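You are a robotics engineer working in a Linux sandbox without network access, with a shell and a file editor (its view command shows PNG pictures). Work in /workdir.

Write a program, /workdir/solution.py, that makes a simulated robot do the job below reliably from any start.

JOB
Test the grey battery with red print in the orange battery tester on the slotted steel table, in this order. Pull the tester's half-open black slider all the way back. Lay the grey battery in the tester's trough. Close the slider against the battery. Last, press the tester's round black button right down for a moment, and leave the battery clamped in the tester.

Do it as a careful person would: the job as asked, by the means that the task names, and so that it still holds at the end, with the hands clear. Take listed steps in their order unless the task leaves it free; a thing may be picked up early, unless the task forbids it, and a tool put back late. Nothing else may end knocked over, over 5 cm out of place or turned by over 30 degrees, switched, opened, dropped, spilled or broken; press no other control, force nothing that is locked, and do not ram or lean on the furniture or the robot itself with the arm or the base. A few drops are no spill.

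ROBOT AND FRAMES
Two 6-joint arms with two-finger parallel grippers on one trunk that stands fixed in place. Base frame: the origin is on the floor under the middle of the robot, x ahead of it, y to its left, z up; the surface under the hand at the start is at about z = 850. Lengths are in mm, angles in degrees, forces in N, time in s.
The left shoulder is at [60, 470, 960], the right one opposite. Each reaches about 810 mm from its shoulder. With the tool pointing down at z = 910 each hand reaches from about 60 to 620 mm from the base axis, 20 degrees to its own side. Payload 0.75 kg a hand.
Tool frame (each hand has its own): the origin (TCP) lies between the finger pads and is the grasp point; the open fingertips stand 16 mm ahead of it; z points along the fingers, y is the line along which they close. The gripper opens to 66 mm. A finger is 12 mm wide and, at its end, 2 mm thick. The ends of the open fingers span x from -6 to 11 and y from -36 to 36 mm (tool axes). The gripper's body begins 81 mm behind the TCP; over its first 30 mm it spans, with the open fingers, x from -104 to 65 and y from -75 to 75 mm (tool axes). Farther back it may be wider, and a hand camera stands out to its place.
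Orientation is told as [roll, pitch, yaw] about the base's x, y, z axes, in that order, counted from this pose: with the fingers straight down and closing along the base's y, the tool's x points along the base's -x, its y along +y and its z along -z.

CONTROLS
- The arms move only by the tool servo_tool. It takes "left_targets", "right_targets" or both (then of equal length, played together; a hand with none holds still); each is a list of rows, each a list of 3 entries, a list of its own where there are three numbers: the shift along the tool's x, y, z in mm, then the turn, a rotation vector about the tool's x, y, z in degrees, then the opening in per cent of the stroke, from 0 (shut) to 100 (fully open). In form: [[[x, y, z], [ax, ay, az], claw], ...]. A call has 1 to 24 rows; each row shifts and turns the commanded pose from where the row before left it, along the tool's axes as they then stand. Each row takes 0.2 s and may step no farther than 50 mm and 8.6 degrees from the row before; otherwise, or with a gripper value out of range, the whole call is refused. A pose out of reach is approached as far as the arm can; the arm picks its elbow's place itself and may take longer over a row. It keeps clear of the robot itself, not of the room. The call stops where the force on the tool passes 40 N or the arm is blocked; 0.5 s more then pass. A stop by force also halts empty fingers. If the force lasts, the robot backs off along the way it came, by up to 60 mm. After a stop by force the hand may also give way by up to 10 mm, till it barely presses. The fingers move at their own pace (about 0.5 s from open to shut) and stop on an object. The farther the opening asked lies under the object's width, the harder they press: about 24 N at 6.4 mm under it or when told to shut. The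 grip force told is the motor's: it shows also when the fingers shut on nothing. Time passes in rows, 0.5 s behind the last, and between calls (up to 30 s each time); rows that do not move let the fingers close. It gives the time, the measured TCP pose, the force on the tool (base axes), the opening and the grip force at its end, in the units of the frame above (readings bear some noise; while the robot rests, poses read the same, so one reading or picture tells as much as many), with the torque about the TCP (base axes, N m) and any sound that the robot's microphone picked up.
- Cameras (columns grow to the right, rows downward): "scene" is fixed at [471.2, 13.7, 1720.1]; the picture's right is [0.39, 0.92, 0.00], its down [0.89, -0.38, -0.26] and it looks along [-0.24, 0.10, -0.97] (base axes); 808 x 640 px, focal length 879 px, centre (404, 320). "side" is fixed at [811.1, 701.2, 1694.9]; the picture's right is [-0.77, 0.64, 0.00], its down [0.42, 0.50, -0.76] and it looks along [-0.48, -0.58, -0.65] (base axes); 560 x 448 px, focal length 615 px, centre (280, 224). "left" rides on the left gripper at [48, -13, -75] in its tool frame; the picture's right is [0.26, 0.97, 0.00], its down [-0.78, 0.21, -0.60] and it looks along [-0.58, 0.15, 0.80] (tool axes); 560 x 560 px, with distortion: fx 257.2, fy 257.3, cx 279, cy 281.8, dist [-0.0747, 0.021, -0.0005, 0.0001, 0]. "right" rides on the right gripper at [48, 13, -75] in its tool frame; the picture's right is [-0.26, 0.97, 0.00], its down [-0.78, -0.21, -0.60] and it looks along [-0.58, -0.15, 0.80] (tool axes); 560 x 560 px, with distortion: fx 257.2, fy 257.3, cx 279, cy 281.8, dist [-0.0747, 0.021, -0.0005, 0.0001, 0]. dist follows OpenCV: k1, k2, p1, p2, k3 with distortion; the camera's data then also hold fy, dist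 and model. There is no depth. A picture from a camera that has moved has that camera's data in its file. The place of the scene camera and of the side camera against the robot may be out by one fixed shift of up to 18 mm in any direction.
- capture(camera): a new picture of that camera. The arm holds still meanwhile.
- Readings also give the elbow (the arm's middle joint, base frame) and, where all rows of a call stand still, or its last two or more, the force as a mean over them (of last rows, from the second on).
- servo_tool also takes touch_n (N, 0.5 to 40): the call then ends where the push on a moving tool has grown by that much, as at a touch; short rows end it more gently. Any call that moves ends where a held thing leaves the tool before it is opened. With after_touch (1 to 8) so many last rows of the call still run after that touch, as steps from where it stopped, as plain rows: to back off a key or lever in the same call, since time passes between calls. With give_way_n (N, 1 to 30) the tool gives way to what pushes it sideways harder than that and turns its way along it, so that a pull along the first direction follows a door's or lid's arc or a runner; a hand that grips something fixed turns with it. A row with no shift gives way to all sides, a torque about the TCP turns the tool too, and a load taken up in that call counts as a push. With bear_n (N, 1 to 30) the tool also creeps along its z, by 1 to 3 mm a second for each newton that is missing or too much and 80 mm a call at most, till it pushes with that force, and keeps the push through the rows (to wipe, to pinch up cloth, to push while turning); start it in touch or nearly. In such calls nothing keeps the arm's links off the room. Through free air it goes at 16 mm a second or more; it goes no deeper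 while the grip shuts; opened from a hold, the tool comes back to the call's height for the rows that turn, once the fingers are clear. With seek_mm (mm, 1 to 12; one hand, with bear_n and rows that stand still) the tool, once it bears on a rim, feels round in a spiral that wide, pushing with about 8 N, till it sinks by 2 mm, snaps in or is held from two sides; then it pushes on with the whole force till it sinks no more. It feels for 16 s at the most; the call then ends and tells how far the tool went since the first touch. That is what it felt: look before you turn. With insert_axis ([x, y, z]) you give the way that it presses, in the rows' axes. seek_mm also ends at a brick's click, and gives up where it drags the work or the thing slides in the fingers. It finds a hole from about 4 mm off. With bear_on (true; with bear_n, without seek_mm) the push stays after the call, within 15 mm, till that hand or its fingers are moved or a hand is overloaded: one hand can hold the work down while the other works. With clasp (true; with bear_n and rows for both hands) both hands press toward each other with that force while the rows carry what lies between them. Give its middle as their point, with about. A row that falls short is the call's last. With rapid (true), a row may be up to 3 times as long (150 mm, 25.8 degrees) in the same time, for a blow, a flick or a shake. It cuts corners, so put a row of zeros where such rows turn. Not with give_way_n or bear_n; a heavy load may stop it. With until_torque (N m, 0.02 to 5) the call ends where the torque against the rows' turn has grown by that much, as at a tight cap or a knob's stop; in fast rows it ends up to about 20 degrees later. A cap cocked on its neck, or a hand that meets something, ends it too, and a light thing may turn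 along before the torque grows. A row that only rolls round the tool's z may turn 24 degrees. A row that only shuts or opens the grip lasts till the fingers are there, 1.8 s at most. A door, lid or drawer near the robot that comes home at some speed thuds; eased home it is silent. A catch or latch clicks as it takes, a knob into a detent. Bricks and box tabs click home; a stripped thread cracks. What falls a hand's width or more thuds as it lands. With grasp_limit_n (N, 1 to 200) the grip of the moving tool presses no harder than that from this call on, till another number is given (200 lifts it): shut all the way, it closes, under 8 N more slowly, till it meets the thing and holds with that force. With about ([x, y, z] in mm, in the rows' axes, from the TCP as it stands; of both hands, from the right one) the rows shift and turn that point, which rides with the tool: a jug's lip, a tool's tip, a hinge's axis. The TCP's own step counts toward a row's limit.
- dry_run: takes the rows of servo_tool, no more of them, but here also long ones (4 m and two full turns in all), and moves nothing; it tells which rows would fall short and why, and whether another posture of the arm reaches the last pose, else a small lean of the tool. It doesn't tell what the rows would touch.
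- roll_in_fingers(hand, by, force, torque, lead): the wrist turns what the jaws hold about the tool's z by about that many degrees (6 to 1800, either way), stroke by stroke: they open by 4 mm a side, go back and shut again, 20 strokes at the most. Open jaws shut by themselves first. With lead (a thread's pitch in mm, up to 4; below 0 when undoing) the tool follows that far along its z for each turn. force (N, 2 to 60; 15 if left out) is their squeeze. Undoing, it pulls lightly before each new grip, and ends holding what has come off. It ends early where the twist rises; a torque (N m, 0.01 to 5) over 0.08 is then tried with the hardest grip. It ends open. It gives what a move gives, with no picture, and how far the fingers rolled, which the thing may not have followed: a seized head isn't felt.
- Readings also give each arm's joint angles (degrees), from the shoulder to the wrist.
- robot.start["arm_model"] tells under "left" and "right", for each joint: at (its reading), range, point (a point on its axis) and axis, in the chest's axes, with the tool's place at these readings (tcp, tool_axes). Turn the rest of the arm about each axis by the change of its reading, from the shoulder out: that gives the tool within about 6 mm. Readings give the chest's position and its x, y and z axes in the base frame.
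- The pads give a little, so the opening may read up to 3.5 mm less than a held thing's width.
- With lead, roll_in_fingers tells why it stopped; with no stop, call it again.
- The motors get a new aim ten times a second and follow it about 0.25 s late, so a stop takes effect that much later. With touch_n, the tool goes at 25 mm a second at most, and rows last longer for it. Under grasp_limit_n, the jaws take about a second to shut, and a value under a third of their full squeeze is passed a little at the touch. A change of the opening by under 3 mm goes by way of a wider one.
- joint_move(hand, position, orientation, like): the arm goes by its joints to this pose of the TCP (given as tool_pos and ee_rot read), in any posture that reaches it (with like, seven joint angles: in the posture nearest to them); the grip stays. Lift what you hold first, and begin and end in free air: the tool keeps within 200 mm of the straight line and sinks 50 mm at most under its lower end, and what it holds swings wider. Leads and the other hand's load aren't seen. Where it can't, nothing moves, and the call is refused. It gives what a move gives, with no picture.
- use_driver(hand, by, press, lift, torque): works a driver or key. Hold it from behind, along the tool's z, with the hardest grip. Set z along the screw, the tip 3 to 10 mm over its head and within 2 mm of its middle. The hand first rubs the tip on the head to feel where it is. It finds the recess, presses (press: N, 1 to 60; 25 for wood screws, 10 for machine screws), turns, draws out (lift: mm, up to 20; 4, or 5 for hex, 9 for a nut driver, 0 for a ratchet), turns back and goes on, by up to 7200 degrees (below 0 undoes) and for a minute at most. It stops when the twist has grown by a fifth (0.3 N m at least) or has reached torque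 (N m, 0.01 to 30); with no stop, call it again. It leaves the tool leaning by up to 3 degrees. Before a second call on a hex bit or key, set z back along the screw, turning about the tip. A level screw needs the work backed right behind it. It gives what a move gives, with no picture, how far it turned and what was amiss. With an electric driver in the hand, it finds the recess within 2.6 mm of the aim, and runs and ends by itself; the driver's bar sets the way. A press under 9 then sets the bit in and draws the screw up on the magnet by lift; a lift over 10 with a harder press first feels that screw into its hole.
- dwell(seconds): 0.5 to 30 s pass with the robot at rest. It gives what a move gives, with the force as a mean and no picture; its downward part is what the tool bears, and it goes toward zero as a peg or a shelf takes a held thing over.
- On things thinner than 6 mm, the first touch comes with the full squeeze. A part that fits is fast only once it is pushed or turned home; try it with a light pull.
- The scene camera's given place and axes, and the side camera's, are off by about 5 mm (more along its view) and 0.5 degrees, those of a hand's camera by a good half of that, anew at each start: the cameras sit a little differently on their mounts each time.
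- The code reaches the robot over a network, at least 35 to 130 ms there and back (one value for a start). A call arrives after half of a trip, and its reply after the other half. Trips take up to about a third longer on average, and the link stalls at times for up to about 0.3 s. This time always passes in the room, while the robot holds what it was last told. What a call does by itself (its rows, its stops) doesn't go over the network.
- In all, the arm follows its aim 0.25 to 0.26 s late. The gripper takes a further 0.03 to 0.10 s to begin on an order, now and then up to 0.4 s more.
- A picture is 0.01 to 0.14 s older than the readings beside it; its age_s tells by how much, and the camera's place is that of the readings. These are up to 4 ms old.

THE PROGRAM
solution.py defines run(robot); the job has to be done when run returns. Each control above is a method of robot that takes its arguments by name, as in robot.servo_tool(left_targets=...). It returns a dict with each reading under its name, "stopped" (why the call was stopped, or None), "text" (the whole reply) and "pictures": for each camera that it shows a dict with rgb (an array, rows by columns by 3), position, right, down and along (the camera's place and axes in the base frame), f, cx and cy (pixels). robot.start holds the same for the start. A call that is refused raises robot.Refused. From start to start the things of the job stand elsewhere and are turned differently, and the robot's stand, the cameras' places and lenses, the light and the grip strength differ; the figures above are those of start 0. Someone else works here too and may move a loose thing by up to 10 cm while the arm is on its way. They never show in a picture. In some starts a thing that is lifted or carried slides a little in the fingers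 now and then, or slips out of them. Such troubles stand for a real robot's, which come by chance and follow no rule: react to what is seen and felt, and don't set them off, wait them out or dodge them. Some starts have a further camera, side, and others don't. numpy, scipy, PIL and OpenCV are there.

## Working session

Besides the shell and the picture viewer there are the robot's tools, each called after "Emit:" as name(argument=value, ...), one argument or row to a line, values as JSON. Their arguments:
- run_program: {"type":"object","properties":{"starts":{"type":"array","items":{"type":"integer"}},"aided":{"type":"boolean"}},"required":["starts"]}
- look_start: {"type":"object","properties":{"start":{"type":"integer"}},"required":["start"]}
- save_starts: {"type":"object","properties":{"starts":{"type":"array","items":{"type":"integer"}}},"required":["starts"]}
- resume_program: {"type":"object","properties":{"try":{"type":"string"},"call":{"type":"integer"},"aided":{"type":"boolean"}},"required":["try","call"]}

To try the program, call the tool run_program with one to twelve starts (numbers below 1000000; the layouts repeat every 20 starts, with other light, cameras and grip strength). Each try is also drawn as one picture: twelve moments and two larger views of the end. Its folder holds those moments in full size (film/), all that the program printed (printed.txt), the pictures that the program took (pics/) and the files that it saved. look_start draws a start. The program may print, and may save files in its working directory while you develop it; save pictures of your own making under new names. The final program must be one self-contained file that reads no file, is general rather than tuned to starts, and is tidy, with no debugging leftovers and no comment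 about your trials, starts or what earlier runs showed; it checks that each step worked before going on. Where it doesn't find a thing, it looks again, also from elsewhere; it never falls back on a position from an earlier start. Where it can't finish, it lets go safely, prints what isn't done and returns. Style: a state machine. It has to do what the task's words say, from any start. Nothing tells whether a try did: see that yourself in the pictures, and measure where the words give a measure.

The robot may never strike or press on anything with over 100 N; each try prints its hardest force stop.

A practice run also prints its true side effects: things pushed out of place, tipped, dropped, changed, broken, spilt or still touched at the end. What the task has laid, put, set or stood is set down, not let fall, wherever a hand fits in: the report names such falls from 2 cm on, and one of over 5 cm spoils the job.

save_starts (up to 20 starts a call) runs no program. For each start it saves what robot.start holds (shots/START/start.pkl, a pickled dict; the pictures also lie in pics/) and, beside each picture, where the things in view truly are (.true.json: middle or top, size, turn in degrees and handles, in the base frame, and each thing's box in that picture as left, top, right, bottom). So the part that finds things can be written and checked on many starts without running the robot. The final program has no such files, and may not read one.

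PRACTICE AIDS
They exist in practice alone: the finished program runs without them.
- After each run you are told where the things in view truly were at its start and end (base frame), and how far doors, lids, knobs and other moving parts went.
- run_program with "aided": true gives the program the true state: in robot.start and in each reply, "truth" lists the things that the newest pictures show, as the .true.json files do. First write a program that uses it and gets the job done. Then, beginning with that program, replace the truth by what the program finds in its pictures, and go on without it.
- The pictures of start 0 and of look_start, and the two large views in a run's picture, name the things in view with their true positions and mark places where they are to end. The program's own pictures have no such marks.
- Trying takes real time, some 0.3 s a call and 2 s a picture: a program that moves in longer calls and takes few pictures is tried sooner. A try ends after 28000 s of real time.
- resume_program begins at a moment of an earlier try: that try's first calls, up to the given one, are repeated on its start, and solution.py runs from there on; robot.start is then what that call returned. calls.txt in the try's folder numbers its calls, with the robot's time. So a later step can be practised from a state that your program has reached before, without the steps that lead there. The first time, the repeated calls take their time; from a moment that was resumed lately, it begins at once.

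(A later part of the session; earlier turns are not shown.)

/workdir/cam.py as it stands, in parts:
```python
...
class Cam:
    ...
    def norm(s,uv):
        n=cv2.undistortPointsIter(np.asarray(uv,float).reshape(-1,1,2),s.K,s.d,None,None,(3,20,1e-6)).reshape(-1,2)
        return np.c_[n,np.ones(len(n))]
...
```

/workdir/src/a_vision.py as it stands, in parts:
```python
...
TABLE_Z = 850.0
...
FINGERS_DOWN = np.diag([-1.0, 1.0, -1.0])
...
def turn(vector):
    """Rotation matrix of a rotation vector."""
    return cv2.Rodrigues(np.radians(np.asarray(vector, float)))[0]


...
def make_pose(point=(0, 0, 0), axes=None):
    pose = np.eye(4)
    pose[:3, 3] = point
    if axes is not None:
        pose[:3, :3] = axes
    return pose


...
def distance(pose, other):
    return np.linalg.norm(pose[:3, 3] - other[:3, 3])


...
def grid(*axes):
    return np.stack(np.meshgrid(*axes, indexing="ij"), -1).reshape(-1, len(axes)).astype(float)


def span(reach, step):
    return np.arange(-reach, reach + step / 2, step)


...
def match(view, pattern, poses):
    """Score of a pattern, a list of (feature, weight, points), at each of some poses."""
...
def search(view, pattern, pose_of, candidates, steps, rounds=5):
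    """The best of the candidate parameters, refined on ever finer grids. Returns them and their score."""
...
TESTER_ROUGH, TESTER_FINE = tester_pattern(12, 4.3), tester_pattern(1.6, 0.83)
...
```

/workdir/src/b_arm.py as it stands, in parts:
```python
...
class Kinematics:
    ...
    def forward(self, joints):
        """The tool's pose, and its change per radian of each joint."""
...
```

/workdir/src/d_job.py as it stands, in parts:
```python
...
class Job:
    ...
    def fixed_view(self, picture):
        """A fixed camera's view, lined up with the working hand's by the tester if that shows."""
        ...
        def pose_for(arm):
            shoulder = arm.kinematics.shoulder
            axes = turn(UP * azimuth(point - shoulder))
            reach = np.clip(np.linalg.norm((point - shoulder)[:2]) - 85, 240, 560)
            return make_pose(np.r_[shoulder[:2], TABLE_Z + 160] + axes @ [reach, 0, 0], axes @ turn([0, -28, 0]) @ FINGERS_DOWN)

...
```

```bash
cd /workdir && sed -n 820,1214p solution.py
```

```text
        return sorted(found, key=lambda grasp: grasp.cost)

    def direct(self, battery):
        """The best grasp with which the working hand can go straight to the trough, or None."""
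        leans = [lean for lean in (LAY_LEANS[:1] if is_standing(battery) else LAY_LEANS)
                 if self.worker.kinematics.strain(hand_on(trough_pose(self.tester), lean)) < 1]
        return next(iter(self.grasps(self.worker, battery, leans)), None)

    def spots(self, battery):
        """Bare places near the tester that have a direct grasp, with their cost, the best first."""
        places = grid(span(100, 25), span(200, 25))
        points = apply(self.tester, at_height(places[box_distance(places, TESTER_HALF) > 50], 0))
        around = grid(span(40, 20), span(40, 20))
        found = []
        for point in points[self.table.gap(points[:, None, :2] + around).max(1) < 14]:
            if is_standing(battery):
                spot = make_pose(point + UP * HALF_LENGTH)
            else:
                spot = make_pose(point + UP * RADIUS, trough_pose(self.tester)[:3, :3])
            grasp = self.direct(spot)
            if grasp:
                found.append((grasp.cost + distance(spot, battery) / 400, spot))
        return sorted(found, key=lambda pair: pair[0])

    def by_way_of_spot(self, battery):
        """The best grasp with which either hand can bring the battery to such a place, or None."""
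        leans = (90, 75, 60) if is_standing(battery) else (0, 20, -20, 35, -35, 180, 160, 200, 145, 215)
        grasps = [grasp for arm in self.arms for grasp in self.grasps(arm, battery, leans)[:12]]
        found = []
        for (cost, spot), grasp in itertools.product(self.spots(battery)[:12], grasps):
            if is_standing(battery):
                shoulder = grasp.arm.kinematics.shoulder
                swing = azimuth(spot[:3, 3] - shoulder) - azimuth(battery[:3, 3] - shoulder)
                spot = make_pose(spot[:3, 3], turn(UP * swing) @ battery[:3, :3])
            cost += grasp.cost + self.cost(grasp.arm, grasp.hand_pose(spot), spot)
            if cost < np.inf:
                found.append(Grasp(grasp.arm, grasp.lean, grasp.roll, cost, spot))
        return min(found, key=lambda grasp: grasp.cost, default=None)

    def plan(self, battery, good_enough):
        """A direct grasp if its cost is good enough, else the cheaper way. None if there is no way."""
        direct = self.direct(battery)
        if direct and direct.cost < good_enough:
            return direct
        return min(filter(None, (direct, self.by_way_of_spot(battery))), key=lambda grasp: grasp.cost, default=None)


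# ---------------------------------------------------------------- the job

TRAVEL_Z = TABLE_Z + 115
SEARCH_POINTS = at_height(grid((350, 550), span(360, 240)), TABLE_Z)


class State(enum.Enum):
    FIND_TESTER = "find the tester"
    INSPECT = "inspect the tester"
    OPEN_SLIDER = "pull the slider all the way back"
    FIND_BATTERY = "find the battery"
    PICK = "pick up the battery"
    HAND_OVER = "bring the battery within reach"
    LAY = "lay the battery in the trough"
    CLOSE_SLIDER = "close the slider against the battery"
    PRESS = "press the button"
    RECOVER = "get the hands free"
    DONE = "done"


STEPS = [State.OPEN_SLIDER, State.LAY, State.CLOSE_SLIDER, State.PRESS, State.DONE]
MOST_ATTEMPTS = {State.FIND_TESTER: 3, State.INSPECT: 40, State.OPEN_SLIDER: 6, State.FIND_BATTERY: 18, State.PICK: 20,
                 State.HAND_OVER: 10, State.LAY: 10, State.CLOSE_SLIDER: 6, State.PRESS: 5, State.RECOVER: 18}


class Job:
    """The state machine. After each step, INSPECT reads off the tester which step is due."""

    def __init__(self, robot):
        self.robot = robot
        pictures = robot.start["pictures"]
        self.fixed_cameras = [camera for camera in ("scene", "side") if camera in pictures]
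        self.table = Table(View(pictures["scene"], camera_pose(pictures["scene"])))
        self.arms = [Arm(robot, hand, self.table) for hand in ("left", "right")]
        self.start_views = [arm.look(pictures[arm.hand]) for arm in self.arms]
        self.worker = None                  # the arm that works the tester
        self.tester = self.slider = None    # the tester's pose, and how far its slider is open
        self.battery = None                 # its pose when last seen or held
        self.grasp = None
        self.grip = None                    # the battery in the tool frame, while it is held
        self.tried_grasps, self.false_sightings = [], []
        self.handed_over = self.pressed = False
        self.brought = False                # whether the battery has been over the trough
        self.due = STEPS[0]

    # ---- getting about

    def rise(self, arm):
        if arm.pose[2, 3] < TRAVEL_Z - 15:
            arm.move(shifted(arm.pose, UP * (TRAVEL_Z - arm.pose[2, 3])), 15)

    def park(self, arm):
        shoulder = arm.kinematics.shoulder
        axes = turn(UP * -20 * np.sign(shoulder[1]))
        home = make_pose(np.r_[shoulder[:2], TABLE_Z + 200] + axes @ [270, 0, 0], axes @ FINGERS_DOWN)
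        if distance(arm.pose, home) > 40:
            self.rise(arm)
            arm.cruise(home)

    def travel(self, arm, goal):
        """Take a hand to a pose, or over it, at a safe height and with the other hand out of the way."""
        for other in self.arms:
            if other is not arm:
                self.park(other)
        self.rise(arm)
        arm.cruise(shifted(goal, UP * max(0, TRAVEL_Z - goal[2, 3])))

    # ---- looking

    def fixed_view(self, picture):
        """A fixed camera's view, lined up with the working hand's by the tester if that shows."""
        view = self.table.locate(View(picture, camera_pose(picture)))
        seen = None if self.slider is None else find_tester(view)
        if seen is not None and distance(seen, self.tester) < 45:
            offset = self.tester[:3, 3] - seen[:3, 3]
            view.pose = shifted(view.pose, offset)
            self.table.note_bare(view.slots + offset[:2])
        return view

    def first_views(self):
        return self.start_views + [self.fixed_view(self.robot.start["pictures"][camera]) for camera in self.fixed_cameras]

    def view_of(self, point):
        """A slanting view of a point of the table, by the hand that gets there most easily."""
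        def pose_for(arm):
            shoulder = arm.kinematics.shoulder
            axes = turn(UP * azimuth(point - shoulder))
            reach = np.clip(np.linalg.norm((point - shoulder)[:2]) - 85, 240, 560)
            return make_pose(np.r_[shoulder[:2], TABLE_Z + 160] + axes @ [reach, 0, 0], axes @ turn([0, -28, 0]) @ FINGERS_DOWN)

        arm = min(self.arms, key=lambda arm: np.linalg.norm(point - arm.kinematics.shoulder) + 0.3 * distance(arm.pose, pose_for(arm)))
        self.travel(arm, pose_for(arm))
        return arm.look()

    def search_views(self, last_seen):
        """Views from ever new places: of where a thing was last, from the fixed cameras, of all the table in reach."""
        if last_seen is not None:
            yield self.view_of(last_seen[:3, 3])
        for arm in self.arms:
            self.park(arm)
        for camera in self.fixed_cameras:
            yield self.fixed_view(self.robot.capture(camera=camera)["pictures"][camera])
        near = SEARCH_POINTS.mean(0) if last_seen is None else last_seen[:3, 3]
        for point in sorted(SEARCH_POINTS, key=lambda point: np.linalg.norm(point - near)):
            yield self.view_of(point)

    def seek_tester(self, views):
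        for view in itertools.chain(views, self.search_views(self.tester)):
            tester = find_tester(view)
            if tester is not None:
                return tester
        raise Trouble("the tester is nowhere to be seen")

    def view_tester(self):
        """Look at the whole tester from above its slider end, and take its pose anew."""
        for aside in (0, 20, -20):
            self.travel(self.worker, hand_over_tester(self.tester, [5 + aside, -55, 115], 20))
            view = self.worker.look()
            seen = find_tester(view, self.tester) if view.located else None
            if seen is not None:
                self.tester = seen
                return view
            self.tester = self.seek_tester([view])
        raise Trouble("there is no close view of the tester")

    # ---- handling

    def planner(self):
        return Planner(self.table, self.tester, self.worker, self.arms, self.tried_grasps)

    def plan_for(self, battery):
        """Take this as the battery's pose if there is a way to grasp it there."""
        grasp = self.planner().plan(battery, 1.3 if self.handed_over else 0.7)
        if grasp:
            self.battery, self.grasp = battery, grasp
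        return grasp is not None

    def holds_battery(self):
        return self.grip is not None and abs(self.grasp.arm.width - 2 * RADIUS) < 5

    def hand_for(self, place, view):
        """The hand's pose that has the held battery at a place, as the battery now sits in the fingers."""
        if not self.holds_battery():
            raise Trouble("the battery has slipped out")
        seen = find_held_battery(view, self.grasp.arm.pose, grip_pose(self.grasp.lean))
        if seen is not None:
            self.grip = seen
        return place @ np.linalg.inv(self.grip)

    def hover(self, place, view, within):
        """Bring the held battery to just over a place. Returns the hand's pose for setting it down."""
        arm = self.grasp.arm
        self.travel(arm, self.hand_for(place, view))
        view = arm.look()
        for height, slack in ((35, 2.5), (11, 1.0)):
            view = arm.settle(shifted(self.hand_for(place, view), UP * height), within * slack)
        return self.hand_for(place, view)

    def set_down(self, pose, opening):
        """Lower the hand till the battery rests, let go and rise."""
        arm = self.grasp.arm
        arm.move(shifted(pose, UP * -4.5), 3, touching=True)
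        self.battery = arm.pose @ self.grip
        arm.grip(opening)
        self.grip = None
        self.rise(arm)

    def stand_down(self, place):
        """Set the held battery down at a place on the table."""
        self.set_down(self.hover(self.grasp.rolled(place), self.grasp.arm.look(), 2.5), WIDE_OF_BATTERY)

    def slide(self, end):
        """Pinch the slider by its sides, draw it along the trough and let go."""
        def on_slider(travel, height=0):
            return hand_over_tester(self.tester, [TROUGH_X, SLIDER_SHUT_Y - travel, SLIDER_TOP - 9 + height], 20)

        arm = self.worker
        arm.grip(SLIDER_WIDTH + 24)
        self.check_tester_still(arm.settle(on_slider(self.slider, 25), 4))
        arm.settle(on_slider(self.slider), 2.4)
        arm.grip(0, 14)
        if abs(arm.width - SLIDER_WIDTH) > 4:
            raise Trouble("the fingers missed the slider")
        for travel in (self.slider, end):       # bearing down a little keeps the light tester from sliding along
            arm.move(on_slider(travel, -5), 3, touching=True)
        arm.grip(SLIDER_WIDTH + 20)
        self.rise(arm)

    def check_tester_still(self, view):
        seen = find_tester(view, self.tester)
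        if seen is None or distance(seen, self.tester) > 4:
            raise Trouble("the tester is not where it was")

    # ---- states

    def find_tester(self):
        self.tester = self.seek_tester(self.first_views()[::-1])
        laying = hand_on(trough_pose(self.tester), LAY_LEANS[0])
        self.worker = min(self.arms, key=lambda arm: arm.kinematics.strain(laying))
        return State.INSPECT

    def inspect(self):
        if not self.worker.calibrated:
            self.worker.grip(STROKE)
        view = self.view_tester()
        slider = find_slider(view, self.tester)
        if slider is None or not self.worker.calibrated:
            raise Trouble("the slider or the fingers do not show clearly")
        self.slider = slider
        gap = find_laid_battery(view, self.tester) if self.brought else None
        if gap is None:
            self.due = State.LAY if slider > SLIDER_TRAVEL - 1.2 else State.OPEN_SLIDER
        elif slider > 1.8 or gap > 3:
            self.due = State.CLOSE_SLIDER
        else:
            self.due = State.DONE if self.pressed else State.PRESS
        return State.FIND_BATTERY if self.due is State.LAY else self.due

    def open_slider(self):
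        self.slide(SLIDER_TRAVEL + 5)
        return State.INSPECT

    def find_battery(self):
        at_hand = self.first_views() if self.battery is None else []
        for view in itertools.chain(at_hand, self.search_views(self.battery)):
            battery, score = find_battery(view, self.tester, self.tester[:3, 3], 600)
            if score and (score > 1 or all(distance(battery, old) > 40 for old in self.false_sightings)):
                if self.plan_for(battery):
                    return State.PICK
        raise Trouble("it is nowhere in sight and within reach")

    def pick(self):
        grasp, arm = self.grasp, self.grasp.arm
        goal = grasp.hand_pose(self.battery)
        planned_cost = self.planner().cost(arm, goal, self.battery)
        self.tried_grasps.append(goal)
        arm.grip(STROKE)
        self.travel(arm, standoff(goal))
        view = arm.look()
        for attempt in range(6):                # until two looks agree on where the battery is
            before, (seen, score) = self.battery, find_battery(view, self.tester, self.battery[:3, 3], 160)
            if not score:
                self.false_sightings.append(before)
                return State.FIND_BATTERY
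            self.battery, goal = seen, grasp.hand_pose(seen)
            cost = self.planner().cost(arm, goal, seen)
            if is_standing(seen) != is_standing(before) or cost > planned_cost + 0.4:
                if cost < np.inf:
                    self.tried_grasps.pop()
                return State.PICK if self.plan_for(seen) else State.FIND_BATTERY
            self.tried_grasps[-1] = goal
            if attempt and distance(seen, before) < 4 and angle_between(seen, before) < 8 and arm.calibrated:
                break
            view = arm.settle(standoff(goal), 5)
        else:
            raise Trouble("the battery does not keep still")

        arm.grip(WIDE_OF_BATTERY)
        arm.settle(goal)
        arm.grip(0)
        self.grip = grip_pose(grasp.lean)
        if not self.holds_battery():
            raise Trouble("the fingers missed the battery")
        self.tried_grasps.pop()
        self.rise(arm)
        return State.LAY if grasp.spot is None else State.HAND_OVER

    def hand_over(self):
        self.stand_down(self.grasp.spot)
        self.handed_over = True
        return State.FIND_BATTERY

    def lay(self):
        view = self.view_tester()
        self.brought = True
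        pose = self.hover(trough_pose(self.tester), view, 1.6)
        self.set_down(pose, 2 * RADIUS + 7)     # any wider, and the fingers would shove the trough's walls
        return State.INSPECT

    def close_slider(self):
        self.pressed = False
        self.slide(-5)
        return State.INSPECT

    def press(self):
        def on_button(height):
            return hand_over_tester(self.tester, BUTTON + UP * height, 15, TIP)

        arm = self.worker
        arm.grip(0)
        self.check_tester_still(arm.settle(on_button(35), 4))
        arm.settle(on_button(5))
        depths = []
        for aim in (7, 11, 15):                 # the soft arm presses the harder, the deeper it aims
            arm.move(on_button(-aim), 4, touching=True)
            off = arm.error(on_button(0))[0]
            depths.append(off[2])
            if len(depths) > 1 and depths[-1] - depths[-2] < 0.5:
                self.pressed = abs(off[2] - BUTTON_TRAVEL) < 2 and np.linalg.norm(off[:2]) < 5
                break
        self.rise(arm)
        arm.grip(STROKE)
        return State.INSPECT

    def recover(self):
        """Keep a battery that is still held and go on with it; otherwise let go, rise and look afresh."""
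        if self.grip is not None:
            arm = self.grasp.arm
            arm.grip(0)
            if self.holds_battery():
                self.rise(arm)
                return State.LAY if self.grasp.spot is None else State.HAND_OVER
            self.battery, self.grip = arm.pose @ self.grip, None
        for arm in self.arms:
            if arm.opening < 2 * RADIUS:
                arm.grip(2 * RADIUS + 10)
            self.rise(arm)
        return State.FIND_TESTER if self.worker is None else State.INSPECT

    # ---- running

    def finish(self):
        """Put a battery that is still held back where it was taken from, and draw the hands back."""
        if self.holds_battery():
            self.stand_down(self.battery)
        self.recover()
        for arm in self.arms:
            self.park(arm)

    def run(self):
        state, attempts = State.FIND_TESTER, collections.Counter()
        while state is not State.DONE and attempts[state] < MOST_ATTEMPTS[state]:
            attempts[state] += 1
            try:
                state = getattr(self, state.name.lower())()
            except (Trouble, self.robot.Refused) as trouble:
                print(f"Could not {state.value}: {trouble}.")
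                state = State.RECOVER
        try:
            self.finish()
        except (Trouble, self.robot.Refused) as trouble:
            print(f"Could not {State.RECOVER.value}: {trouble}.")
        undone = [step.value for step in STEPS[STEPS.index(self.due):-1]]
        print(f"Not done: {'; '.join(undone)}." if undone else "The battery is tested and stays clamped in the tester.")


def run(robot):
    Job(robot).run()
```

View /workdir/runs/012_start485/film.png

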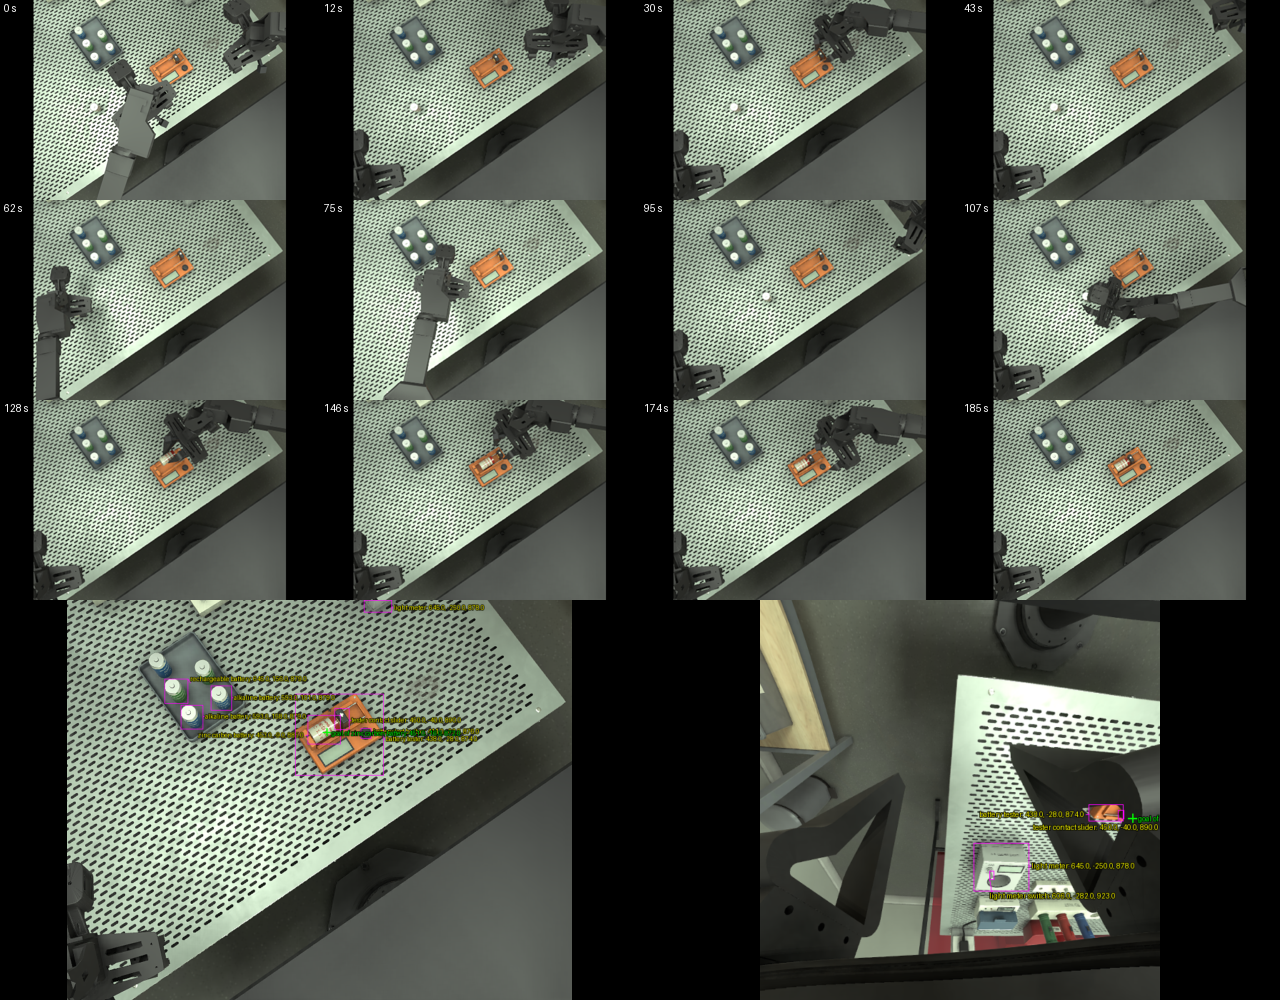

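```bash
cd /workdir && cp solution.py /workdir/solution_012.bak && awk 'length > 120 {print FILENAME": "FNR": "length}' solution.py && grep -n -E "^.{121,}$" src/a_vision.py src/b_arm.py src/c_plan.py src/d_job.py | grep -v DBG; cat mk.sh
```

```text
solution.py: 365: 121
solution.py: 420: 122
solution.py: 472: 124
solution.py: 534: 127
solution.py: 947: 122
solution.py: 955: 128
solution.py: 957: 135
src/a_vision.py:366:        params, fine = search(view, TESTER_FINE, pose_of, params + grid(span(3, 1), span(3, 1), span(4, 2)), (1, 1, 1.5))
src/a_vision.py:422:    band, below, above, beside, body, _ = (match(view, [(feature, 1, points)], pose)[0] for feature, _, points in pattern)
src/a_vision.py:475:    """How far the battery in the trough is from the fixed contact, or None unless it lies there, plus end to the slider."""
src/b_arm.py:44:        return least_squares(miss, np.clip(joints, *self.limits), lambda joints: np.radians(self.forward(joints + offsets)[1]),
src/d_job.py:83:        return self.start_views + [self.fixed_view(self.robot.start["pictures"][camera]) for camera in self.fixed_cameras]
src/d_job.py:91:            return make_pose(np.r_[shoulder[:2], TABLE_Z + 160] + axes @ [reach, 0, 0], axes @ turn([0, -28, 0]) @ FINGERS_DOWN)
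src/d_job.py:93:        arm = min(self.arms, key=lambda arm: np.linalg.norm(point - arm.kinematics.shoulder) + 0.3 * distance(arm.pose, pose_for(arm)))
cat src/a_vision.py src/b_arm.py src/c_plan.py src/d_job.py > core.py
if [ "$1" = final ]; then grep -v DBG core.py > solution.py; else cat core.py src/z_dev.py $2 > solution.py; fi
python3 -m py_compile solution.py
```

```bash
cd /workdir && python3 - <<'EOF'
def rep(path, old, new):
    s = open(path).read()
    assert s.count(old) == 1, (path, old)
    open(path, "w").write(s.replace(old, new))

rep("src/a_vision.py",
"""        params, fine = search(view, TESTER_FINE, pose_of, params + grid(span(3, 1), span(3, 1), span(4, 2)), (1, 1, 1.5))
""",
"""        around = params + grid(span(3, 1), span(3, 1), span(4, 2))
        params, fine = search(view, TESTER_FINE, pose_of, around, (1, 1, 1.5))
""")
rep("src/a_vision.py",
"""    band, below, above, beside, body, _ = (match(view, [(feature, 1, points)], pose)[0] for feature, _, points in pattern)
""",
"""    band, below, above, beside, body, _ = (match(view, [(feature, 1, points)], pose)[0]
                                           for feature, _, points in pattern)
""")
rep("src/a_vision.py",
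'''    """How far the battery in the trough is from the fixed contact, or None unless it lies there, plus end to the slider."""
''',
'''    """The battery's gap to the fixed contact, or None unless it lies in the trough, plus end to the slider."""
''')
rep("src/b_arm.py",
"""        return least_squares(miss, np.clip(joints, *self.limits), lambda joints: np.radians(self.forward(joints + offsets)[1]),
""",
"""        def slope(joints):
            return np.radians(self.forward(joints + offsets)[1])

        return least_squares(miss, np.clip(joints, *self.limits), slope,
""")
rep("src/d_job.py",
"""        return self.start_views + [self.fixed_view(self.robot.start["pictures"][camera]) for camera in self.fixed_cameras]
""",
"""        pictures = self.robot.start["pictures"]
        return self.start_views + [self.fixed_view(pictures[camera]) for camera in self.fixed_cameras]
""")
rep("src/d_job.py",
"""            return make_pose(np.r_[shoulder[:2], TABLE_Z + 160] + axes @ [reach, 0, 0], axes @ turn([0, -28, 0]) @ FINGERS_DOWN)
""",
"""            return make_pose(np.r_[shoulder[:2], TABLE_Z + 160] + axes @ [reach, 0, 0],
                             axes @ turn([0, -28, 0]) @ FINGERS_DOWN)

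        def effort(arm):
            return np.linalg.norm(point - arm.kinematics.shoulder) + 0.3 * distance(arm.pose, pose_for(arm))
""")
rep("src/d_job.py",
"""        arm = min(self.arms, key=lambda arm: np.linalg.norm(point - arm.kinematics.shoulder) + 0.3 * distance(arm.pose, pose_for(arm)))
""",
"""        arm = min(self.arms, key=effort)
""")
EOF
sh mk.sh final && diff solution_012.bak solution.py; awk 'length > 120' solution.py; python3 -m pyflakes solution.py 2>&1 | head
```

```text
365c365,366
<         params, fine = search(view, TESTER_FINE, pose_of, params + grid(span(3, 1), span(3, 1), span(4, 2)), (1, 1, 1.5))
---
>         around = params + grid(span(3, 1), span(3, 1), span(4, 2))
>         params, fine = search(view, TESTER_FINE, pose_of, around, (1, 1, 1.5))
420c421,422
<     band, below, above, beside, body, _ = (match(view, [(feature, 1, points)], pose)[0] for feature, _, points in pattern)
---
>     band, below, above, beside, body, _ = (match(view, [(feature, 1, points)], pose)[0]
>                                            for feature, _, points in pattern)
472c474
<     """How far the battery in the trough is from the fixed contact, or None unless it lies there, plus end to the slider."""
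---
>     """The battery's gap to the fixed contact, or None unless it lies in the trough, plus end to the slider."""
534c536,539
<         return least_squares(miss, np.clip(joints, *self.limits), lambda joints: np.radians(self.forward(joints + offsets)[1]),
---
>         def slope(joints):
>             return np.radians(self.forward(joints + offsets)[1])
> 
>         return least_squares(miss, np.clip(joints, *self.limits), slope,
947c952,953
<         return self.start_views + [self.fixed_view(self.robot.start["pictures"][camera]) for camera in self.fixed_cameras]
---
>         pictures = self.robot.start["pictures"]
>         return self.start_views + [self.fixed_view(pictures[camera]) for camera in self.fixed_cameras]
955c961,965
<             return make_pose(np.r_[shoulder[:2], TABLE_Z + 160] + axes @ [reach, 0, 0], axes @ turn([0, -28, 0]) @ FINGERS_DOWN)
---
>             return make_pose(np.r_[shoulder[:2], TABLE_Z + 160] + axes @ [reach, 0, 0],
>                              axes @ turn([0, -28, 0]) @ FINGERS_DOWN)
> 
>         def effort(arm):
>             return np.linalg.norm(point - arm.kinematics.shoulder) + 0.3 * distance(arm.pose, pose_for(arm))
957c967
<         arm = min(self.arms, key=lambda arm: np.linalg.norm(point - arm.kinematics.shoulder) + 0.3 * distance(arm.pose, pose_for(arm)))
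---
>         arm = min(self.arms, key=effort)
python3.13: No module named pyflakes
```

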